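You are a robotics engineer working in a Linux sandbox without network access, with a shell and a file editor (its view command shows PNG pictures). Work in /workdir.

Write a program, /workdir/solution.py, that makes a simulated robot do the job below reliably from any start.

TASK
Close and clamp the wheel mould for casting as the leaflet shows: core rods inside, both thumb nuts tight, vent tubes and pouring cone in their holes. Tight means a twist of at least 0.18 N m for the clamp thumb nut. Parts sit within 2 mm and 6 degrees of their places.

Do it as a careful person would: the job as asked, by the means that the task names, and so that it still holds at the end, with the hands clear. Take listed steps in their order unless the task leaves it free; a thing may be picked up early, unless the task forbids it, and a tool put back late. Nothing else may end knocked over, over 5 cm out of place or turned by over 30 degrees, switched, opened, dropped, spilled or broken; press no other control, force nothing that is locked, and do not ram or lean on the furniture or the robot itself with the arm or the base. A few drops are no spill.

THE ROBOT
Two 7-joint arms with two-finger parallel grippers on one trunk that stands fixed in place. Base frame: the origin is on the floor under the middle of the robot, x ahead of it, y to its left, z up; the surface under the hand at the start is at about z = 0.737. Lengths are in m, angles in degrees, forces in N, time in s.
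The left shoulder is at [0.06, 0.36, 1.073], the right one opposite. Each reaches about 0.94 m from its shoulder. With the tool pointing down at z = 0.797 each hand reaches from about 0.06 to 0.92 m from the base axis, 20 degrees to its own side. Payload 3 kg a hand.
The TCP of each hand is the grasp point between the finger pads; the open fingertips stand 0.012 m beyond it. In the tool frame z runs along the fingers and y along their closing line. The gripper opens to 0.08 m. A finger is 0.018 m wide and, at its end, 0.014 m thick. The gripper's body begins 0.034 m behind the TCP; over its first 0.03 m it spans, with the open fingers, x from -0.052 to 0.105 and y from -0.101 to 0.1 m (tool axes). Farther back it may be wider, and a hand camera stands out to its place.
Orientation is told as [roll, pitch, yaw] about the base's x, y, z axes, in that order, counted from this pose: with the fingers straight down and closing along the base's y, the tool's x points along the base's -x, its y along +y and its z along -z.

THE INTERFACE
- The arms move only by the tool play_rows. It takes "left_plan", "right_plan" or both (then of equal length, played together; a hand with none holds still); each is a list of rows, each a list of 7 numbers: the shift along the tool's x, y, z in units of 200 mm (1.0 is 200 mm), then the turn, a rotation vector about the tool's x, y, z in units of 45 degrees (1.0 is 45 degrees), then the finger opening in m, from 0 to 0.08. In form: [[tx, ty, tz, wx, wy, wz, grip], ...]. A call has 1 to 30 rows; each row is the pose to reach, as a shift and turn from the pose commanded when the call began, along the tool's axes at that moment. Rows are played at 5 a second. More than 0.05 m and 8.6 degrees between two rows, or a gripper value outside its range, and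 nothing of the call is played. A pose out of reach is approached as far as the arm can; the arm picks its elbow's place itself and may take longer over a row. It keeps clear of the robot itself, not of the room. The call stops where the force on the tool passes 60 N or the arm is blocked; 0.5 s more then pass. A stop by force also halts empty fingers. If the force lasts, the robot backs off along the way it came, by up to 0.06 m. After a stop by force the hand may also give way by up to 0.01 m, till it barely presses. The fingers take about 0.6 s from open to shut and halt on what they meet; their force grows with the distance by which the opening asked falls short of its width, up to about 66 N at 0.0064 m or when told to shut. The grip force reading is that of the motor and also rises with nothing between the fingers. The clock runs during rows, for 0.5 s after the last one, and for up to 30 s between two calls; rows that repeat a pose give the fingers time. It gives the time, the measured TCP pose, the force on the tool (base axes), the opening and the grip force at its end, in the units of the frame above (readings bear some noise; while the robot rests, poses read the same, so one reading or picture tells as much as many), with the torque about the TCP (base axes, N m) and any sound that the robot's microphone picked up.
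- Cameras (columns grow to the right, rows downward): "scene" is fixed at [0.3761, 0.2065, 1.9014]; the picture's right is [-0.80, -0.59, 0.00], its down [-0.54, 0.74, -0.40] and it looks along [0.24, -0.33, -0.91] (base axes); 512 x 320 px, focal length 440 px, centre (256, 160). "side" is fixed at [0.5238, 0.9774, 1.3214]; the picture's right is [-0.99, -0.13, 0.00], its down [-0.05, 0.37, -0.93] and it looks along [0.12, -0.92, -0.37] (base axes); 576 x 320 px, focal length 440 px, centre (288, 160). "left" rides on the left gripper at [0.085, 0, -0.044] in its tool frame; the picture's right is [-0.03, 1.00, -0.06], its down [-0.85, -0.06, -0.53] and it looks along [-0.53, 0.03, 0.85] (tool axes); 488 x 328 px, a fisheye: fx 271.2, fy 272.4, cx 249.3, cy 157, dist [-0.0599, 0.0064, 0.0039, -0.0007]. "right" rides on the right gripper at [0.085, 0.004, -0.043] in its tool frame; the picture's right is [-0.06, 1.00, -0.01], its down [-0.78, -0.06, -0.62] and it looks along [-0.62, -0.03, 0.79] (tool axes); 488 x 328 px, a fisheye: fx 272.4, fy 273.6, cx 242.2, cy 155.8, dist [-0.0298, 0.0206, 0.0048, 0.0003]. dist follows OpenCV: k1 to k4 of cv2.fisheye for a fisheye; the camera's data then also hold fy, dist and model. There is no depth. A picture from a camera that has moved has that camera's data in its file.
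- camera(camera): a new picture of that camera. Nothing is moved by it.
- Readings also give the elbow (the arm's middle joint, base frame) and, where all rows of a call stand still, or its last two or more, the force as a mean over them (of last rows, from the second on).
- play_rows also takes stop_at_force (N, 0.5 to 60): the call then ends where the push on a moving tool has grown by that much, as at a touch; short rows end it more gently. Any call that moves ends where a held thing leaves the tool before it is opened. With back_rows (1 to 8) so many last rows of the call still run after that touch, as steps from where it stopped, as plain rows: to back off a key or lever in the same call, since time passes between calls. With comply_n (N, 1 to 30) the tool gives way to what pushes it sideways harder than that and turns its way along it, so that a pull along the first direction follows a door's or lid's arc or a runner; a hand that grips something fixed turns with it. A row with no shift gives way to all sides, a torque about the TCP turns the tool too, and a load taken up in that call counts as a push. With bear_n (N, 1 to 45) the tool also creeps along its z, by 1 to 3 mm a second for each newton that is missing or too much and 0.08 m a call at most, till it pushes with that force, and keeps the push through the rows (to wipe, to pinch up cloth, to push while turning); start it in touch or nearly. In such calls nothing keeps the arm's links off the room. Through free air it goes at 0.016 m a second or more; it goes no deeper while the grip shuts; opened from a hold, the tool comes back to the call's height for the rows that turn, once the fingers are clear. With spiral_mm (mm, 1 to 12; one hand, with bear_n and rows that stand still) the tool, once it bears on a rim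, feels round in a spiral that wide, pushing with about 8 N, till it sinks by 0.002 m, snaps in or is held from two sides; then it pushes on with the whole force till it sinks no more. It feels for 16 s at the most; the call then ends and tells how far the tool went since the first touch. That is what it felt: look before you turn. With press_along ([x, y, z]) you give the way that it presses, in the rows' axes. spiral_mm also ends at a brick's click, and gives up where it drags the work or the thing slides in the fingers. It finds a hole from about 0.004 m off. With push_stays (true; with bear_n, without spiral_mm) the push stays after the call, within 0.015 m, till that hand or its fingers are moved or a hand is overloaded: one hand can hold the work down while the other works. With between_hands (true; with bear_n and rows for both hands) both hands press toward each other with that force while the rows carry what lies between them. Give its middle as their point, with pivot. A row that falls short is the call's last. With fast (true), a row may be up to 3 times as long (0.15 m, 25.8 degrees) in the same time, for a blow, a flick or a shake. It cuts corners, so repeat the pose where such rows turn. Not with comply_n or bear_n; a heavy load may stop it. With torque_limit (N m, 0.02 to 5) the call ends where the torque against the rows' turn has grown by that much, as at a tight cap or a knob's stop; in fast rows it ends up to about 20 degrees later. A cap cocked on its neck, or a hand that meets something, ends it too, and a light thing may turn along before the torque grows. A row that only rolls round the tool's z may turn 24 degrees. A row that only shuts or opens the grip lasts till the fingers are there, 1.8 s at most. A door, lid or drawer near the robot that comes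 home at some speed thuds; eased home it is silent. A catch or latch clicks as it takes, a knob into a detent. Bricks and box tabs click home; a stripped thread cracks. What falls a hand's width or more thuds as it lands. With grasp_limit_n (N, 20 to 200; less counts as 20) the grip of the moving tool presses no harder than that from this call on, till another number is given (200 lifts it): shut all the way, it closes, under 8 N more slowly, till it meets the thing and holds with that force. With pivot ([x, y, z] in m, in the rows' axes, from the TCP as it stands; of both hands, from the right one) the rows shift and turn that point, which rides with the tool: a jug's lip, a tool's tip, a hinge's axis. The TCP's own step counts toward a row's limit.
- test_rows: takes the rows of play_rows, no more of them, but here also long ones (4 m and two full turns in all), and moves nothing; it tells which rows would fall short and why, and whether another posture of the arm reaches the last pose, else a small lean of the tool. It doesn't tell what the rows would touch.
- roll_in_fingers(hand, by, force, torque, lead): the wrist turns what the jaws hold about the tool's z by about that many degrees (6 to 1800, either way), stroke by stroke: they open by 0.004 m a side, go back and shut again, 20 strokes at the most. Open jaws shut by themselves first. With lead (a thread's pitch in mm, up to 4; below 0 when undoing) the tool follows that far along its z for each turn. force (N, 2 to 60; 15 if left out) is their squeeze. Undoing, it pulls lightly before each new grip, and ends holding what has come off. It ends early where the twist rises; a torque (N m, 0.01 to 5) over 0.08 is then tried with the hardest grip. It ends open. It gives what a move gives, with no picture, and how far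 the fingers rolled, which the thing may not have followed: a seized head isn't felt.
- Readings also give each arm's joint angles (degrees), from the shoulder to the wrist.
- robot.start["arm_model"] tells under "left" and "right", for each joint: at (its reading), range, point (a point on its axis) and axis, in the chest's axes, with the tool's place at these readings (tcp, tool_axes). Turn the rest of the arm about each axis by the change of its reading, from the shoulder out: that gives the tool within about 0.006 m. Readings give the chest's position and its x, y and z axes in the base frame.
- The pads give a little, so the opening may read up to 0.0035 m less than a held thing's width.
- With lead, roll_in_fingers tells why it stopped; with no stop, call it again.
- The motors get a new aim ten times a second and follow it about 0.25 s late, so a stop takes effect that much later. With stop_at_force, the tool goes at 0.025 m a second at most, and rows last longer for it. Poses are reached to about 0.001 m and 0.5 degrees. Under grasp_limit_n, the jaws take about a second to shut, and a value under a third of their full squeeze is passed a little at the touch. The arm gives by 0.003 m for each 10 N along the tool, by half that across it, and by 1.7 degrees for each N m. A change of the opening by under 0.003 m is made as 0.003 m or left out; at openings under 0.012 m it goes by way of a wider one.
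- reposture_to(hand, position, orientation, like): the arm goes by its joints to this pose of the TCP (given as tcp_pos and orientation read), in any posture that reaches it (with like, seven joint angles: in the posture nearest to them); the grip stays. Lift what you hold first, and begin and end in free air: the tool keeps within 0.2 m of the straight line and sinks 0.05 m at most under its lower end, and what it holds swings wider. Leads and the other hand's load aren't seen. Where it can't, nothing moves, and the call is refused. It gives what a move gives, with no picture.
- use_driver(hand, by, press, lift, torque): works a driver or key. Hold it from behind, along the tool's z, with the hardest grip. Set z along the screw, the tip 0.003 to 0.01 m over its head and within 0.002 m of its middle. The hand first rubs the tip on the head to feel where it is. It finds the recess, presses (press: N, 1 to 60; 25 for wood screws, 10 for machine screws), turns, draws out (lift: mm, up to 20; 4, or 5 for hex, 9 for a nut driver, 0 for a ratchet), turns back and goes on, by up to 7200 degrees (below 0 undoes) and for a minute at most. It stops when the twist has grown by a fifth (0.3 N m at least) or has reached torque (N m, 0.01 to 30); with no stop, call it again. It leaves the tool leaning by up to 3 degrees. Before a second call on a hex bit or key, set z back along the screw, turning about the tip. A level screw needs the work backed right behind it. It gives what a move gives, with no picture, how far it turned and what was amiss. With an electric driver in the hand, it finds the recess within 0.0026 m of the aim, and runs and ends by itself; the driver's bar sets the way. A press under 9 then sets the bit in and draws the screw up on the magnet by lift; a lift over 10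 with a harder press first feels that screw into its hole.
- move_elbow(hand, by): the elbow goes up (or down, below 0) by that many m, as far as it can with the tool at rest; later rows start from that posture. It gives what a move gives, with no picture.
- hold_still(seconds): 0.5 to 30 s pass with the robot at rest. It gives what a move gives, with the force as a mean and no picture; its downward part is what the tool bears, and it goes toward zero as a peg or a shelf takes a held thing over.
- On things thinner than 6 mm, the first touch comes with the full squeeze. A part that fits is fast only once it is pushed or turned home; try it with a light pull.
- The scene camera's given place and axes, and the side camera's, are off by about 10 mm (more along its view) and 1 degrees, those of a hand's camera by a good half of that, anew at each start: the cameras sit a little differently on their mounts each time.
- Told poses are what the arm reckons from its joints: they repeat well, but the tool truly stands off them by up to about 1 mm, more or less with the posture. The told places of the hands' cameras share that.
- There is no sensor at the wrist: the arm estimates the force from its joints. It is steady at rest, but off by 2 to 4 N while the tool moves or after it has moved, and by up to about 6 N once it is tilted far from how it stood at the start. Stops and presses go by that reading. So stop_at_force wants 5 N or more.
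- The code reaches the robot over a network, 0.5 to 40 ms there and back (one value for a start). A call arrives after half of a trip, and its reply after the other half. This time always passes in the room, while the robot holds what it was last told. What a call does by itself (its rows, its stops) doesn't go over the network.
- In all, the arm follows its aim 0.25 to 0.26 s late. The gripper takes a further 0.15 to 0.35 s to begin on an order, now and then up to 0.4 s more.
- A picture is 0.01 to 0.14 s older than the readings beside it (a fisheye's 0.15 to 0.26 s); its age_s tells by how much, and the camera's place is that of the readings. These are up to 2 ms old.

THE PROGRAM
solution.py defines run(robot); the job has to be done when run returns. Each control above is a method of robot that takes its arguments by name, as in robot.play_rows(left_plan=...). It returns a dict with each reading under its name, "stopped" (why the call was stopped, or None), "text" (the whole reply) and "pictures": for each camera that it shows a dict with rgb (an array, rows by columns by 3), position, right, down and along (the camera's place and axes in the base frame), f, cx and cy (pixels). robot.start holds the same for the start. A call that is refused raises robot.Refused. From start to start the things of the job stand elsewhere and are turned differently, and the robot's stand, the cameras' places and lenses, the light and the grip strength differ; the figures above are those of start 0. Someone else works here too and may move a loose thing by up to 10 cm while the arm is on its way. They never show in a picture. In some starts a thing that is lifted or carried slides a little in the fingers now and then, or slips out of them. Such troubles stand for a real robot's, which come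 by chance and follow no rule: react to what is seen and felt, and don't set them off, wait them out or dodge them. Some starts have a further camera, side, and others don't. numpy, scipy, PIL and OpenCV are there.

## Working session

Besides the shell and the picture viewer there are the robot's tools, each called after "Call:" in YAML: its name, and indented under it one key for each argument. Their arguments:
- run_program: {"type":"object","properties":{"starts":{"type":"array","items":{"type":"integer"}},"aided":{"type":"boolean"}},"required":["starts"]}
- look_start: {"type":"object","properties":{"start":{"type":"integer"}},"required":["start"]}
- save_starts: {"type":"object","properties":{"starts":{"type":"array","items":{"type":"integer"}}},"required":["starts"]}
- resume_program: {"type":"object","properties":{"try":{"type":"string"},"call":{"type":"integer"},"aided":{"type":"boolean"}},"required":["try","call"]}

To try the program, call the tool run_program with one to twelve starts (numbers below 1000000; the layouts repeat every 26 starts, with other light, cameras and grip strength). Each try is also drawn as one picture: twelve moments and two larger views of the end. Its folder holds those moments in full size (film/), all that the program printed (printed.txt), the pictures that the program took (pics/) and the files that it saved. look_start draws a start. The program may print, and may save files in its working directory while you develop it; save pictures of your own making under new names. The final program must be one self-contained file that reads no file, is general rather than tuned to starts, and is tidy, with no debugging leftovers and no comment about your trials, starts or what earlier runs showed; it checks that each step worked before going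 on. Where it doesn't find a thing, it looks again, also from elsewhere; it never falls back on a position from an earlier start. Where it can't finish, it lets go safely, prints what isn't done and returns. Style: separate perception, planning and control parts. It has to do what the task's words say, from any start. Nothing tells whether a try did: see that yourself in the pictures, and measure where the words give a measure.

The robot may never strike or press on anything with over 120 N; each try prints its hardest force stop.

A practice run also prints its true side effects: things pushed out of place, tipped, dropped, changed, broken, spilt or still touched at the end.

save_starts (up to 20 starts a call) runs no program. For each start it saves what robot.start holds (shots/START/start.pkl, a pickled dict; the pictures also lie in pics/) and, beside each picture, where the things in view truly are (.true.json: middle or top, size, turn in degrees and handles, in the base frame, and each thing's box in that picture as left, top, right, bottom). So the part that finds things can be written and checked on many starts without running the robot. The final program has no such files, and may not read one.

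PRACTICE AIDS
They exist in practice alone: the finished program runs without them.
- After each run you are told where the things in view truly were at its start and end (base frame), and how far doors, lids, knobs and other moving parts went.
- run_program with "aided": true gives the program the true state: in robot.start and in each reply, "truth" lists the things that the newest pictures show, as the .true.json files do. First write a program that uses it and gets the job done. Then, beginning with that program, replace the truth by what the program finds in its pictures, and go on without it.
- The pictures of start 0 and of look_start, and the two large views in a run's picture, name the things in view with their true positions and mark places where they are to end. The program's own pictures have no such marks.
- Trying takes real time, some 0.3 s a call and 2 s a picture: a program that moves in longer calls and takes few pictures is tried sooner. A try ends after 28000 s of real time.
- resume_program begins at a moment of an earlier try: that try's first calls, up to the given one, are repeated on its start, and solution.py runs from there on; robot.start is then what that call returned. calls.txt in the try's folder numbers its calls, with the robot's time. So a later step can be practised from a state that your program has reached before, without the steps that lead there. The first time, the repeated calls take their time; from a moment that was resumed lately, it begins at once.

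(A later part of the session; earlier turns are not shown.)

```bash
cd /workdir && ls && cat build.sh && wc -l src/*.py && cat src/00_*.py src/10_shapes.py src/20_fit.py
```

```text
build.sh
cache
dev
pics
runs
shots
solution.py
src
start0
tools
view
#!/bin/sh
# build.sh [dev files]  |  build.sh final
cd /workdir
if [ "$1" = final ]; then cat src/*.py | grep -v '^ *note(' > solution.py; else cat src/*.py "$@" dev/wrap.py > solution.py; fi
python3 -c "import ast;ast.parse(open('/workdir/solution.py').read())" && wc -l solution.py
  267 src/10_shapes.py
  274 src/20_fit.py
   31 src/30_find.py
   31 src/35_scene.py
  163 src/40_plan.py
  115 src/50_arm.py
  232 src/55_hand.py
  185 src/60_job.py
 1298 total
"""Close and clamp the wheel mould as its leaflet shows.

The order is: pink half, core rods, blue half, pressure plate, thumb nuts, vent tubes, pouring cone.
The file has five parts: shapes, perception, planning, control and the job.
Lengths are in metres and angles in degrees, except in the parts' shapes, which are in millimetres.
"""
import itertools
from collections import namedtuple

import cv2
import numpy as np
from scipy.spatial.transform import Rotation

# ======================================================================================================
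# Shapes: frames, and what the parts look like
# ======================================================================================================

MM = 0.001
UP = np.array([0.0, 0.0, 1.0])
FINGERS_DOWN = np.diag([-1.0, 1.0, -1.0])


class Setback(Exception):
    """A step did not work out, but may be tried again."""


def unit(vector):
    return np.asarray(vector, float) / np.maximum(np.linalg.norm(vector, axis=-1, keepdims=True), 1e-12)


def rotation(vector):
    return Rotation.from_rotvec(vector, degrees=True).as_matrix()


def rotation_vector(matrix):
    return Rotation.from_matrix(matrix).as_rotvec(degrees=True)


def frame(axes, origin):
    pose = np.eye(4)
    pose[:3, :3], pose[:3, 3] = axes, origin
    return pose


def upright(origin, yaw=0.0):
    return frame(rotation(yaw * UP), origin)


def inverse(pose):
    return frame(pose[:3, :3].T, -pose[:3, :3].T @ pose[:3, 3])


def transform(pose, points):
    return np.asarray(points) @ pose[:3, :3].T + pose[:3, 3]


def shifted(pose, shift):
    return frame(pose[:3, :3], pose[:3, 3] + shift)


def at_height(pose, z):
    return shifted(pose, (z - pose[2, 3]) * UP)


def turned(pose, vector, pivot):
    turn = rotation(vector)
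    return frame(turn @ pose[:3, :3], pivot + turn @ (pose[:3, 3] - pivot))


def bearing(vector):
    return np.degrees(np.arctan2(vector[1], vector[0]))


def heading(yaw):
    return np.array([np.cos(np.radians(yaw)), np.sin(np.radians(yaw)), 0.0])


def wrapped(angle, period=360.0):
    return (angle + period / 2) % period - period / 2


def swing(start, end):
    """The smallest turn that takes one direction into another."""
    axis = np.cross(start, end)
    return unit(axis) * np.degrees(np.arctan2(np.linalg.norm(axis), np.dot(start, end)))


def tilt_of(pose):
    return np.linalg.norm(swing(UP, pose[:3, 2]))


# How the colour changes from outside an outline to inside it. A crease may go either way.
CREASE = np.zeros(3)
DARK, PALE, GREY = unit([-1, -1, -1]), unit([1, 0, 0]), unit([1, -0.4, -0.3])
PINK, BLUE, RED = unit([1, -1, 0]), unit([-0.3, -0.7, 1]), unit([0.5, -1, 0])
BLACK, BRASS, WOOD = unit([0, -1, -1]), unit([0.3, 0, -1]), unit([1, 0, -1])


def edge_table(point, tangent, inward, tint):
    """Edge samples, one a row: place, direction, way into the surface, colour change."""
    return np.hstack(np.broadcast_arrays(point, tangent, inward, tint))


def straight_edge(start, end, inward, tint, step):
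    count = max(2, int(np.linalg.norm(end - start) / step))
    share = np.linspace(0, 1, count + 2)[1:-1, None]
    return edge_table(start + share * (end - start), unit(end - start), inward, tint)


def spokes(radius, step):
    angle = np.linspace(0, 2 * np.pi, max(12, int(2 * np.pi * radius / step)), endpoint=False)
    return np.column_stack([np.cos(angle), np.sin(angle), np.zeros_like(angle)])


def slab_passage(start, run, low, high):
    """Where rays enter and leave the space between two planes."""
    run = np.where(np.abs(run) < 1e-9, 1e-9, run)
    first, second = (low - start) / run, (high - start) / run
    return np.minimum(first, second), np.maximum(first, second)


class Block:
    """A box. Of a shiny one only the top's outline counts, as its sides mirror the mat."""

    def __init__(self, low, high, tint=None, shiny=False):
        self.low, self.high = np.array(low, float), np.array(high, float)
        self.tint, self.shiny = tint, shiny

    def edges(self, eye, step):
        if self.tint is None:
            return
        middle, half = (self.low + self.high) / 2, (self.high - self.low) / 2
        normals = [sign * np.eye(3)[axis] for axis in (2, 1, 0) for sign in (1, -1)]
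        faces = [(normal, normal @ (eye - middle - normal * half) > 0) for normal in normals]
        for (first, first_seen), (second, second_seen) in itertools.combinations(faces, 2):
            if first @ second or not (first_seen or second_seen) or (self.shiny and first[2] < 1):
                continue
            centre, run = middle + (first + second) * half, (1 - np.abs(first + second)) * half
            tint = CREASE if first_seen and second_seen and not self.shiny else self.tint
            yield straight_edge(centre - run, centre + run, -second if first_seen else -first, tint, step)

    def blocks(self, eye, points, grow):
        enter, leave = slab_passage(eye, points - eye, self.low - grow, self.high + grow)
        return np.minimum(leave.min(1), 1) > np.maximum(enter.max(1), 0)

    def distance(self, points):
        beyond = np.maximum(self.low - points, points - self.high)
        return np.linalg.norm(np.maximum(beyond, 0), axis=1) + np.minimum(beyond.max(1), 0)

    def skin(self, step):
        ticks = [np.linspace(low, high, int((high - low) / step) + 2) for low, high in zip(self.low, self.high)]
        points = np.stack(np.meshgrid(*ticks), -1).reshape(-1, 3)
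        return points[self.distance(points) > -1e-6]


class Post:
    """A cylinder along z."""

    def __init__(self, x, y, bottom, top, radius, tint=None):
        self.foot, self.head = np.array([x, y, bottom], float), np.array([x, y, top], float)
        self.radius, self.tint = radius, tint

    def edges(self, eye, step):
        if self.tint is None:
            return
        away = (eye - self.foot)[:2]
        if np.linalg.norm(away) > self.radius:
            for sign in (1, -1):
                out = heading(bearing(away) + sign * np.degrees(np.arccos(self.radius / np.linalg.norm(away))))
                yield straight_edge(self.foot + self.radius * out, self.head + self.radius * out, -out,
                                    self.tint, step)
        out = spokes(self.radius, step)
        for centre, normal in ((self.head, UP), (self.foot, -UP)):
            rim = centre + self.radius * out
            wall_seen = ((eye - rim) * out).sum(1) > 0
            if normal @ (eye - centre) > 0:
                yield edge_table(rim, np.cross(UP, out), -out, np.where(wall_seen[:, None], CREASE, self.tint))
            else:
                yield edge_table(rim, np.cross(UP, out), -normal, self.tint)[wall_seen]

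    def blocks(self, eye, points, grow):
        run, away = points - eye, (eye - self.foot)[:2]
        enter, leave = slab_passage(eye[2], run[:, 2], self.foot[2] - grow, self.head[2] + grow)
        square, mixed = (run[:, :2] ** 2).sum(1) + 1e-9, run[:, :2] @ away
        root = np.sqrt(np.maximum(mixed ** 2 - square * (away @ away - (self.radius + grow) ** 2), 0))
        enter, leave = np.maximum(enter, (-mixed - root) / square), np.minimum(leave, (root - mixed) / square)
        return np.minimum(leave, 1) > np.maximum(enter, 0)

    def skin(self, step):
        levels = np.linspace(self.foot, self.head, int((self.head - self.foot)[2] / step) + 2)
        return np.vstack([(levels[:, None] + self.radius * spokes(self.radius, step)).reshape(-1, 3), self.head])


class Hole:
    """The rim of a round hole in a level face."""

    def __init__(self, x, y, z, radius):
        self.centre, self.radius = np.array([x, y, z], float), radius

    def edges(self, eye, step):
        if eye[2] > self.centre[2]:
            out = spokes(self.radius, 0.7 * step)
            yield edge_table(self.centre + self.radius * out, np.cross(UP, out), -out, DARK)


class Wall:
    """The outer (facing 1) or inner (facing -1) wall of the bed's dark fence."""

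    def __init__(self, half_length, half_width, bottom, top, facing):
        self.half, self.bottom, self.top, self.facing = np.array([half_length, half_width, 0]), bottom, top, facing

    def edges(self, eye, step):
        for side in map(heading, (0, 90, 180, 270)):
            centre, run, normal = side * self.half, np.cross(UP, side) * self.half, side * self.facing
            z, inward = (self.bottom, UP) if normal @ (eye - centre) > 0 else (self.top, -normal)
            yield straight_edge(centre - run + z * UP, centre + run + z * UP, inward, DARK, step)


def slab(half_length, half_width, height, tint, shiny=False):
    return Block((-half_length, -half_width, 0), (half_length, half_width, height), tint, shiny)


class Shape:
    """A kind of part at full size, with its origin in the middle of its foot and x along its length."""

    def __init__(self, name, solids, marks=()):
        self.name, self.solids, self.marks = name, list(solids), list(marks)
        self.round = isinstance(self.solids[0], Post)
        self.skin = np.vstack([solid.skin(4.0) for solid in self.solids])
        self.half_length, self.half_width, self.height = self.skin.max(0)
        self.slender = self.half_length < 5

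    def edges(self, eye, step):
        return np.vstack([table for item in self.solids + self.marks for table in item.edges(eye, step)])


BOTH = (1, -1)
BED_FLOOR, FENCE_TOP, STUD_TOP, HALF_HEIGHT, PLATE_HEIGHT, HUB_HEIGHT = 10.5, 15.3, 61.0, 18.0, 8.0, 12.4
STUD, CORE, VENT = np.array([66.0, 0, 0]), np.array([24.0, 0, 0]), np.array([27.0, 11.0, 0])

BED = Shape("clamp bed",
            [slab(84, 41.2, BED_FLOOR, PALE, shiny=True)]
            + [Block((x - 3.2, -34, 0), (x + 3.2, 34, FENCE_TOP)) for x in (53.7, -53.7)]
            + [Block((-57, y - 3.2, 0), (57, y + 3.2, FENCE_TOP)) for y in (30.7, -30.7)]
            + [Post(*(sign * STUD[:2]), BED_FLOOR, STUD_TOP, 2.95) for sign in BOTH],
            [Wall(56.95, 33.95, BED_FLOOR, FENCE_TOP, 1), Wall(50.5, 27.5, BED_FLOOR, FENCE_TOP, -1)])
PINK_HALF = Shape("pink mould half",
                  [slab(50, 27, HALF_HEIGHT, PINK)],
                  [Hole(*(sign * CORE[:2]), z, radius) for sign in BOTH
                   for z, radius in ((HALF_HEIGHT, 15.75), (HUB_HEIGHT, 3.25))])
BLUE_HALF = Shape("blue mould half",
                  [slab(50, 27, HALF_HEIGHT, BLUE)],
                  [Hole(0, 0, HALF_HEIGHT, 4.25)] + [Hole(*(sign * VENT[:2]), HALF_HEIGHT, 2.75) for sign in BOTH])
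PLATE = Shape("pressure plate",
              [slab(78, 24, PLATE_HEIGHT, PALE, shiny=True)],
              [Hole(0, 0, PLATE_HEIGHT, 5.25)]
              + [Hole(*(sign * place[:2]), PLATE_HEIGHT, radius) for sign in BOTH
                 for place, radius in ((VENT, 3.65), (STUD, 3.2))])
NUT = Shape("thumb nut", [Post(0, 0, 0, 14, 12.9, BLACK)], [Hole(0, 0, 14, 3.1)])
ROD = Shape("core rod", [Post(0, 0, 0, 30, 2.92, BRASS)])
TUBE = Shape("vent tube", [Post(0, 0, 0, 55, 2.42, RED)], [Hole(0, 0, 55, 1.5)])
CONE = Shape("pouring cone",
             [Post(0, 0, 36, 46, 17, PALE), Post(0, 0, 0, 20, 3.95, GREY)]
             + [Post(0, 0, z, 36, 4 + (z - 19) * 13 / 17) for z in (20, 23, 26, 29, 32, 34)],
             [Hole(0, 0, 46, 15.5)])
RACK = Shape("wooden rack", [slab(90, 15, 15, WOOD)])
STAND = Shape("wooden stand", [slab(20, 20, 16, WOOD)], [Hole(0, 0, 16, 4.6)])


# ======================================================================================================
# Perception: cameras, fitting shapes to pictures, and finding the parts
# ======================================================================================================

class Part:
    """One thing in the room: its shape, its pose, the metres to a millimetre of its shape, and any squash."""

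    def __init__(self, shape, pose, size, squash=1.0):
        self.shape, self.pose, self.size, self.squash = shape, pose, size, squash

    @property
    def origin(self):
        return self.pose[:3, 3]

    @property
    def middle(self):
        return self.to_base(self.shape.height / 2 * UP)

    def to_base(self, points):
        return transform(self.pose, np.asarray(points) * [1, self.squash, 1] * self.size)

    def to_own(self, points):
        return transform(inverse(self.pose), points) / [1, self.squash, 1] / self.size

    def skin(self):
        return self.to_base(self.shape.skin)

    def at(self, pose):
        return Part(self.shape, pose, self.size, self.squash)

    def hides(self, eye, points, grow):
        eye, points = self.to_own(eye), self.to_own(points)
        return np.any([solid.blocks(eye, points, grow) for solid in self.shape.solids], axis=0)


def finger_blocks(gap):
    """The two fingers in the tool's frame, in millimetres."""
    sections = ((9.0, 0.0, 14.0, -7.0, 12.0), (9.5, 7.0, 22.0, -18.0, -7.0), (11.0, 11.0, 26.5, -45.0, -18.0))
    blocks = []
    for sign, (half_width, inner, outer, back, front) in itertools.product(BOTH, sections):
        near, far = sorted((sign * (gap / MM / 2 + inner), sign * (gap / MM / 2 + outer)))
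        blocks.append(Block((-half_width, near, back), (half_width, far, front)))
    return blocks


def told_pose(picture):
    axes = np.column_stack([picture["right"], picture["down"], picture["along"]])
    return frame(Rotation.from_matrix(axes).as_matrix(), picture["position"])


class Mount:
    """How a camera sits on what carries it. The pose starts as the told one and is corrected by calibration."""

    def __init__(self, pose):
        self.pose = pose


class View:
    """A picture, with the pose of the tool that carried the camera. A fixed camera has no fingers."""

    def __init__(self, picture, mount, tool, gap=None):
        self.image = picture["rgb"].astype(np.float32)
        self.mount, self.tool = mount, tool
        self.fingers = [] if gap is None else finger_blocks(gap)
        self.load = None
        self.focal = np.array([picture["f"], picture.get("fy", picture["f"])])
        self.centre = np.array([picture["cx"], picture["cy"]])
        self.distortion = picture.get("dist")

    @property
    def camera(self):
        return self.tool @ self.mount.pose

    @property
    def eye(self):
        return self.camera[:3, 3]

    def project(self, points):
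        local = transform(inverse(self.camera), points)
        if self.distortion is None:
            gain = 1 / np.maximum(local[..., 2], 1e-6)
        else:
            radius = np.hypot(local[..., 0], local[..., 1]) + 1e-12
            angle = np.minimum(np.arctan2(radius, local[..., 2]), 1.6)
            gain = angle * np.polyval([*self.distortion[::-1], 1.0], angle ** 2) / radius
        return local[..., :2] * gain[..., None] * self.focal + self.centre

    def shows(self, points):
        """Which points lie inside the picture and not behind the fingers."""
        pixels = self.project(points)
        inside = (pixels > 4).all(1) & (pixels < np.array(self.image.shape[1::-1]) - 5).all(1)
        inside &= np.linalg.norm((pixels - self.centre) / self.focal, axis=1) < 0.95
        to_tool = inverse(self.tool)
        eye, local = transform(to_tool, self.eye) / MM, transform(to_tool, points) / MM
        for block in self.fingers:
            inside[inside] = ~block.blocks(eye, local[inside], 1.2)
        return inside


def sample(image, pixels, method=cv2.INTER_LINEAR):
    pixels = pixels.astype(np.float32)
    return cv2.remap(image, pixels[..., 0], pixels[..., 1], method, borderMode=cv2.BORDER_REPLICATE)


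class Outline:
    """The edges of a part that a view should show, and where the picture has them."""

    FAINT, CLEAR = 4.0, 16.0

    def __init__(self, part, view, others):
        self.view = view
        pixel = np.linalg.norm(part.middle - view.eye) / view.focal[0] / part.size
        self.slack = max(1.0, 0.35 / pixel)
        table = part.shape.edges(part.to_own(view.eye), pixel * (1.5 if part.shape.round else 3))
        points = part.to_base(table[:, :3])
        seen = view.shows(points) & ~part.hides(view.eye, points, -0.3)
        for other in [*others, view.load]:
            if other not in (part, None):
                seen &= ~other.hides(view.eye, points + 2 * MM * unit(view.eye - points), 0.8)
        table, self.points = table[seen], points[seen]
        self.pixels, self.tint = view.project(self.points), table[:, 9:]
        self.tinted = self.tint.any(1)
        slope = np.stack([view.project(self.points + 1e-6 * step) - self.pixels for step in np.eye(3)], 2) / 1e-6
        along, inward = (np.einsum("nij,nj->ni", slope, table[:, i:i + 3] @ part.pose[:3, :3].T) for i in (3, 6))
        across = unit(along)[:, ::-1] * [-1, 1]
        self.normal = across * np.where((across * inward).sum(1) < 0, -1, 1)[:, None]
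        self.gradient = np.einsum("ni,nij->nj", self.normal, slope)

    def __len__(self):
        return int(self.tinted.sum())

    def best_shift(self, span):
        """The shift in the picture that lays most of the outline on edges of the right colour change."""
        smooth = cv2.GaussianBlur(self.view.image, (0, 0), 1.3)
        shifts = np.array(list(itertools.product(np.arange(-span, span + 1, 1.5), repeat=2)))
        some = np.flatnonzero(self.tinted)[::len(self) // 200 + 1]
        pixels, rise = self.pixels[some, None] + shifts, 0
        for axis in (0, 1):
            change = sample(cv2.Sobel(smooth, cv2.CV_32F, 1 - axis, axis, scale=1 / 8), pixels)
            rise = rise + np.einsum("nsc,nc->ns", change, self.tint[some]) * self.normal[some, axis, None]
        score = np.tanh(np.maximum(rise, 0) / 5).sum(0) * (1 - 0.1 * (shifts ** 2).sum(1) / span ** 2)
        return shifts[score.argmax()]

    def trace(self, reach, shift=(0.0, 0.0)):
        """For each sample: how many pixels inward its edge lies, and how clear that edge is (0 to 1)."""
        steps = np.arange(-reach - 1.5, reach + 1.6, 0.5)
        line = (self.pixels + shift)[:, None] + steps[:, None] * self.normal[:, None]
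        sideways = (self.normal[:, ::-1] * [-1, 1])[:, None]
        profile = np.mean([sample(self.view.image, line + k * sideways, cv2.INTER_CUBIC) for k in (-1, 0, 1)], 0)
        change, places = profile[:, 3:] - profile[:, :-3], steps[3:] - 0.75
        size = np.linalg.norm(change, axis=2)
        fitting = np.where(self.tinted[:, None], 2 * np.einsum("nsc,nc->ns", change, self.tint), size * (reach < 3))
        strength = np.clip(fitting, 0, size)
        peak = (size[:, 1:-1] >= size[:, 2:]) & (size[:, 1:-1] > size[:, :-2])
        merit = peak * np.tanh(strength[:, 1:-1] / 30) * np.exp(-0.7 * (places[1:-1] / reach) ** 2)
        rows, best = np.arange(len(size)), merit.argmax(1) + 1
        before, top, after = (size[rows, best + k] for k in (-1, 0, 1))
        found = places[best] + np.clip(0.25 * (before - after) / np.minimum(before - 2 * top + after, -1e-6), -1, 1)
        # The bright side of an edge spreads a little into the dark one.
        contrast = change[rows, best].sum(1) / (np.abs(profile[rows, best] + profile[rows, best + 3]).sum(1) + 3)
        clarity = np.clip((strength[rows, best] - self.FAINT) / (self.CLEAR - self.FAINT), 0, 1)
        return found + 0.33 * contrast, clarity * (merit.max(1) > 0)

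    def equations(self, reach, span):
        """Offsets in pixels and their robust weights."""
        reach, shift = reach * self.slack, self.best_shift(span) if span else np.zeros(2)
        offset, clarity = self.trace(reach, shift)
        return offset + self.normal @ shift, clarity / (1 + (4 * offset / reach) ** 2) / (0.3 * reach) ** 2

    def motion_columns(self, pose):
        """How the samples move in the picture when the part shifts along and turns about a frame's axes."""
        lever = np.cross(self.points - pose[:3, 3], self.gradient)
        return np.hstack([self.gradient @ pose[:3, :3], np.radians(lever) @ pose[:3, :3]])

    def hits(self):
        offset, clarity = self.trace(2 * self.slack)
        return ((np.abs(offset) < self.slack) & (clarity > 0.15))[self.tinted]


def outlines(parts, views, others):
    every = (Outline(part, view, others) for part, view in itertools.product(parts, views))
    return [outline for outline in every if len(outline) >= 6]


def support(parts, views, others):
    """The share of the parts' outlines that the pictures bear out."""
    hits = np.concatenate([np.zeros(4)] + [outline.hits() for outline in outlines(parts, views, others)])
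    return float(hits.mean())


def twist(step):
    return frame(rotation(step[3:]), step[:3])


FIXED = 0.003


def spread(across, up, tilt, yaw):
    """How far a part may be from where it is thought to be, in millimetres and degrees."""
    return np.array([across * MM, across * MM, up * MM, tilt, tilt, yaw])


def fit(parts, views, others, doubt, span=0, reaches=(5, 3, 2, 2), about=None):
    """Move parts, as one body, onto their edges in the views, and tell how well they then fit.

    The doubt is told along and about the axes of the frame `about`. With a span, the outlines are first
    slid by up to that many pixels.
    """
    about = upright(parts[0].middle) if about is None else about
    starts, total = [inverse(about) @ part.pose for part in parts], np.zeros(6)
    for index, reach in enumerate(reaches):
        matrix, pull = np.diag(doubt ** -2.0), -total / doubt ** 2
        for outline in outlines(parts, views, others):
            offset, weight = outline.equations(reach, 0 if index else span)
            columns = outline.motion_columns(about)
            matrix, pull = matrix + columns.T @ (columns * weight[:, None]), pull + columns.T @ (weight * offset)
        total += np.linalg.solve(matrix, pull)
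        for part, start in zip(parts, starts):
            part.pose = about @ twist(total) @ start
    return support(parts, views, others)


def evidence(part, views, others):
    """How much of a part's outline the pictures bear out, less half of what they do not."""
    return sum(1.5 * hits.sum() - 0.5 * len(hits) for hits in map(Outline.hits, outlines([part], views, others)))


def fit_held(part, view, others):
    """Where a held part lies, which may have slid down or tipped between the fingers.

    One view cannot tell how far off a round part is, so it counts as either slid or shifted, not both.
    """
    shape, pads = part.shape, frame(part.pose[:3, :3], transform(view.tool, 0.007 * UP))

    def guess(slide, tip, doubt):
        moved = part.at(shifted(turned(part.pose, tip * pads[:3, 1], pads[:3, 3]), -slide * MM * UP))
        fit([moved], [view], others, np.array(doubt) * spread(1, 1, 1, 1), 0, (5, 4, 3, 2, 2, 2), pads)
        return moved

    sliding = (FIXED, 1, 1, FIXED, FIXED, FIXED) if shape.round else (0.5, 1, 1.5, 0.3, 1, 1)
    guesses = [guess(slide, tip, sliding) for slide in range(-4, 12, 2) for tip in ((0,) if shape.round else (0, 3, -3))]
    best = max(guesses, key=lambda moved: evidence(moved, [view], others))
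    if shape.round and abs(best.origin[2] - part.origin[2]) < 2.2 * MM:
        return guess(0, 0, (FIXED if shape.slender else 1, 1, FIXED, 0.05, 1 if shape is CONE else FIXED, FIXED))
    return best


def calibrate(bed, views, span, reaches):
    """Correct a hand camera's mount, with the bed's pose and the parts' size, from views of the bed.

    Each view may be shifted a little by itself, as the tool stands slightly off its told pose.
    """
    mount = views[0].mount
    doubt = np.concatenate([spread(10, 10, 0.02, 5), spread(6, 8, 0.7, 0.7), [0.03], [0.3 * MM] * 3 * len(views)])
    total = np.zeros(len(doubt))
    for index, reach in enumerate(reaches):
        matrix, pull = np.diag(doubt ** -2.0), -total / doubt ** 2
        for number, view in enumerate(views):
            own = slice(13 + 3 * number, 16 + 3 * number)
            for outline in outlines([bed.at(shifted(bed.pose, total[own]))], [view], []):
                offset, weight = outline.equations(reach, span if index == 0 and view is views[-1] else 0)
                columns = np.zeros((len(offset), len(doubt)))
                columns[:, :6] = outline.motion_columns(bed.pose)
                columns[:, 6:12] = -outline.motion_columns(view.camera)
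                columns[:, 12] = ((outline.points - bed.origin) * outline.gradient).sum(1)
                columns[:, own] = outline.gradient
                matrix, pull = matrix + columns.T @ (columns * weight[:, None]), pull + columns.T @ (weight * offset)
        step = np.linalg.solve(matrix, pull)
        total += step
        bed.pose, mount.pose = bed.pose @ twist(step[:6]), mount.pose @ twist(step[6:12])
        bed.size *= 1 + step[12]
    return support([bed], views, [])cat: 'src/00_*.py': No such file or directory
```

```bash
cd /workdir && cat src/30_find.py src/35_scene.py src/40_plan.py
```

```text
def grid(pose, half_x, half_y, pitch):
    """Points in rows and columns on a level rectangle."""
    x, y = np.meshgrid(*(pitch * np.arange(-(half // pitch), half // pitch + 1) for half in (half_x, half_y)))
    return transform(pose, np.stack([x, y, 0 * x], -1))


def is_teal(image):
    red, green, blue = np.moveaxis(np.log(cv2.blur(image, (3, 3)) + 8), 2, 0)
    return (green - red > 0.12) & (np.abs(blue - green) < 0.3)


Mat = namedtuple("Mat", "pose half_depth half_length")


def find_mat(views, around):
    """The teal mat, looked for on the level of the pose `around`. Its x points away from the robot."""
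    points = grid(around, 0.45, 0.7, 0.004)
    teal = np.zeros(points.shape[:2], bool)
    for view in views:
        shown = view.shows(points.reshape(-1, 3)).reshape(teal.shape)
        teal |= shown & (sample(is_teal(view.image).astype(np.float32), view.project(points)) > 0.5)
    teal = cv2.morphologyEx(teal.astype(np.uint8), cv2.MORPH_OPEN, np.ones((3, 3)))
    count, labels, stats, _ = cv2.connectedComponentsWithStats(cv2.dilate(teal, np.ones((3, 3))))
    if count < 2 or stats[1:, cv2.CC_STAT_AREA].max() < 3000:
        return None
    patch = points[(labels == 1 + stats[1:, cv2.CC_STAT_AREA].argmax()) & (teal > 0)]
    middle, sides, angle = cv2.minAreaRect(patch[:, :2].astype(np.float32))
    yaw = wrapped(angle + 90 * (sides[0] > sides[1]), 180)
    return Mat(upright((*middle, around[2, 3]), yaw), min(sides) / 2, max(sides) / 2)


class Scene:
    """What is known of the work place. The mould is the bed with all that has been put on it."""

    def __init__(self, mat):
        self.mat = mat
        self.mould, self.loose, self.fixtures = [], [], []

    @property
    def bed(self):
        return self.mould[0]

    @property
    def floor(self):
        return self.mat.pose[2, 3]

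    def fitted(self, shape):
        return [part for part in self.mould if part.shape is shape]

    def things(self, *but):
        return [thing for thing in self.mould + self.loose + self.fixtures if thing not in but]

    def top(self):
        return max((thing.skin()[:, 2].max() for thing in self.things()), default=self.floor + 0.12)

    def obstacles(self, *but):
        """Points on the things and on the leaflet, which stands along the mat's far edge and leans back."""
        foot = self.mat.pose @ frame(rotation([0, -60, 0]), (self.mat.half_depth + 0.008, 0, 0))
        leaflet = grid(foot @ upright((0.15, 0, 0)), 0.15, 0.24, 0.0099).reshape(-1, 3)
        return np.vstack([thing.skin() for thing in self.things(*but)] + [leaflet])


# ======================================================================================================
# Planning: what an arm reaches, what a hand would touch, and how to take each part
# ======================================================================================================

def tool_pose(origin, yaw, lean=0.0):
    """The tool with its camera looking toward `yaw` and its fingers leaning that way by `lean`."""
    return frame(rotation(yaw * UP) @ rotation([0, -lean, 0]) @ FINGERS_DOWN, origin)


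class Reach:
    """The limits of one arm: how far it stretches and how far its wrist turns."""

    def __init__(self, start, side):
        model = start["arm_model"][side]
        points, along = np.array(model["point"]), np.array(model["tool_axes"][2])
        self.outward = 1 if side == "left" else -1
        self.shoulder = np.array(start["chest position"]) + points[0] @ np.array(start["chest axes"])
        self.length = np.linalg.norm(points[3] - points[0]) + np.linalg.norm(points[4] - points[3])
        hand = np.array(model["tcp"]) - points[4]
        self.hand_length, self.wrist_offset = hand @ along, np.linalg.norm(np.cross(hand, along))

    def spare(self, pose):
        """How much farther the arm could stretch at a pose."""
        along, ray = pose[:3, 2], pose[:3, 3] - self.shoulder
        wrist = ray - self.hand_length * along - self.wrist_offset * unit(ray - (ray @ along) * along)
        return self.length - np.linalg.norm(wrist)

    def easy_yaw(self, point):
        """The yaw in the middle of the wrist's range: somewhat inward from looking away from the shoulder."""
        return bearing(point - self.shoulder) - 40 * self.outward

    def angles(self, pose):
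        """A pose's tilt about the base's x and y, and its yaw as the wrist would reach it."""
        tilt, middle = swing(UP, -pose[:3, 2]), self.easy_yaw(pose[:3, 3])
        yaw = bearing(-(rotation(-tilt) @ pose[:3, 0]))
        return np.array([tilt[0], tilt[1], middle + wrapped(yaw - middle)])

    @staticmethod
    def axes(angles):
        return rotation([angles[0], angles[1], 0]) @ rotation(angles[2] * UP) @ FINGERS_DOWN

    def wrist_turn(self, pose):
        """How far the hand is turned anticlockwise from the middle of the wrist's range."""
        return self.angles(pose)[2] - self.easy_yaw(pose[:3, 3])

    def allows(self, pose):
        across = self.outward * (self.shoulder[1] - pose[1, 3])
        return self.spare(pose) > 0.008 and abs(self.wrist_turn(pose)) < 122 and across < pose[0, 3] + 0.03

    def nearest(self, pose):
        """A pose, drawn toward the shoulder as far as it takes to reach it."""
        while self.spare(pose) < 0.01:
            pose = shifted(pose, 0.005 * unit((self.shoulder - pose[:3, 3]) * [1, 1, 0]))
        return pose


HAND_BODY = [Block((-30, -102, -120), (30, 102, -35)), Block((-54, -20, -120), (0, 20, -44)),
             Block((70, -20, -100), (100, 20, -44)), Block((30, -20, -110), (116, 20, -58)),
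             Block((-60, -60, -260), (60, 60, -110))]
HAND_CORNERS = np.vstack([block.skin(1000) for block in HAND_BODY]) * MM

# How far down a standing part the fingertips may reach, in millimetres over its foot.
FINGERTIP_LEVEL = {PINK_HALF: 7.5, BLUE_HALF: 4.0, PLATE: 1.7, NUT: 3.0, ROD: 18.0, TUBE: 37.0, CONE: 33.0}
PITCHES = (0, 7, -7, 14, -14, 20, -20, 25, -25, 28, -28, 31, -31, 35, -35, 40, -40)
MARGINS = (12 * MM, 6 * MM, 3.5 * MM)

# A grip: the tool's pose in the part's frame, and how wide the fingers are opened round it.
Grip = namedtuple("Grip", "hold opening")
Plan = namedtuple("Plan", "cost side part grip start goal")


def guises(shape, pose):
    """The poses in which a part looks just the same."""
    return [pose @ upright((0, 0, 0), yaw) for yaw in range(0, 360, 8 if shape.round else 180)]


def width_of(part):
    return 2 * part.shape.half_width * part.size


def grip_on(part, pitch, margin, along=0.0):
    """A grip that closes along the part's y and leans about it."""
    fingertip = (12 * np.cos(np.radians(pitch)) + 9 * abs(np.sin(np.radians(pitch)))) * MM
    place = np.array([along, 0, FINGERTIP_LEVEL[part.shape]]) * part.size + fingertip * UP
    return Grip(tool_pose(place, 0, pitch), width_of(part) + margin)


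def clearance(tool, opening, obstacles):
    """The least room between the hand and the obstacles' points on a straight way down to a pose."""
    obstacles = obstacles[np.linalg.norm((obstacles - tool[:3, 3])[:, :2], axis=1) < 0.22]
    local = transform(inverse(tool), np.vstack([obstacles - rise * UP for rise in (0, 0.02, 0.05)])) / MM
    local = local[(local[:, 2] < 25) & (np.abs(local[:, :2]) < 130).all(1)]
    return min(block.distance(local).min(initial=99) for block in HAND_BODY + finger_blocks(opening)) * MM


def pose_cost(reach, tool, opening, obstacles, floor):
    """How awkward a pose is for an arm; infinite where it is out of reach or the hand has no room."""
    if not (reach.allows(tool) and reach.allows(shifted(tool, 0.1 * UP))):
        return np.inf
    room = min(clearance(tool, opening, obstacles), transform(tool, HAND_CORNERS)[:, 2].min() - floor)
    if room < 0.5 * MM:
        return np.inf
    from_straight = reach.wrist_turn(tool) - 25 * reach.outward
    return 4 * MM / min(room, 12 * MM) + (from_straight / 100) ** 2 + 0.01 / min(reach.spare(tool), 0.2)


def plan_move(part, goals, reaches, obstacles, floor, pitches=PITCHES):
    """The best arm and grip to take a part to one of the goals, or None."""
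    best = Plan(np.inf, *[None] * 5)
    offsets = (0.0,) if part.shape.round else (0.0, 15.0, -15.0, 30.0, -30.0)
    starts, goals = guises(part.shape, part.pose), [pose for goal in goals for pose in guises(part.shape, goal)]
    for margin, along, pitch, (side, reach) in itertools.product(MARGINS, offsets, pitches, reaches.items()):
        grip, ends = grip_on(part, pitch, margin, along), []
        cost = abs(pitch) / 5 + abs(along) / 6 + 2 * MARGINS.index(margin)
        for choices in (starts, goals):
            if cost < best.cost:
                costs = [pose_cost(reach, pose @ grip.hold, grip.opening, obstacles, floor) for pose in choices]
                cost += min(costs)
                ends.append(choices[np.argmin(costs)])
        if cost < best.cost:
            best = Plan(cost, side, part, grip, *ends)
    return best if best.side else None


def free_spots(part, scene):
    """Poses on the near half of the mat in which a part can be put down, those next to the bed first."""
    mat = scene.mat
    spots = grid(mat.pose @ upright((-0.35 * mat.half_depth, 0, 0)), 0.065, mat.half_length - 0.07, 0.03).reshape(-1, 3)
    obstacles = scene.obstacles(part)[::3, :2]
    room = np.array([np.linalg.norm(obstacles - spot[:2], axis=1).min() for spot in spots])
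    room = np.minimum(room - part.shape.half_length * part.size, 0.05)
    order = np.argsort(np.linalg.norm(spots - scene.bed.origin, axis=1) - 5 * room)
    return [frame(mat.pose[:3, :3], spot) for spot in spots[order][room[order] > 0.012][:16]]


def plan_step(parts, goal, reaches, scene):
    """The next move toward getting one of some like parts to a goal, and whether that move ends there.

    Where no grip serves both ends, the part is first put down on a free spot, or else a neighbour is.
    """
    def direct(part, *ignored):
        pitches = (0,) if part.shape is NUT else PITCHES
        return plan_move(part, [goal], reaches, scene.obstacles(part, *ignored), scene.floor, pitches)

    def aside(part, spots, *ignored):
        return spots and plan_move(part, spots, reaches, scene.obstacles(part, *ignored), scene.floor)

    plans = [plan for plan in map(direct, parts) if plan]
    if plans:
        return min(plans, key=lambda plan: plan.cost), True
    for part in parts:
        stages = list(itertools.islice((spot for spot in free_spots(part, scene) if direct(part.at(spot), part)), 4))
        plan = aside(part, stages)
        for other in scene.loose:
            near = 0 < np.linalg.norm(other.origin - part.origin) < 0.16
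            if not plan and near and aside(part, stages, other):
                spots = [spot for spot in free_spots(other, scene) if np.linalg.norm(spot[:3, 3] - part.origin) > 0.16]
                plan = aside(other, spots[:4])
        if plan:
            return plan, False
    raise Setback(f"there is no room to take the {parts[0].shape.name}")
```

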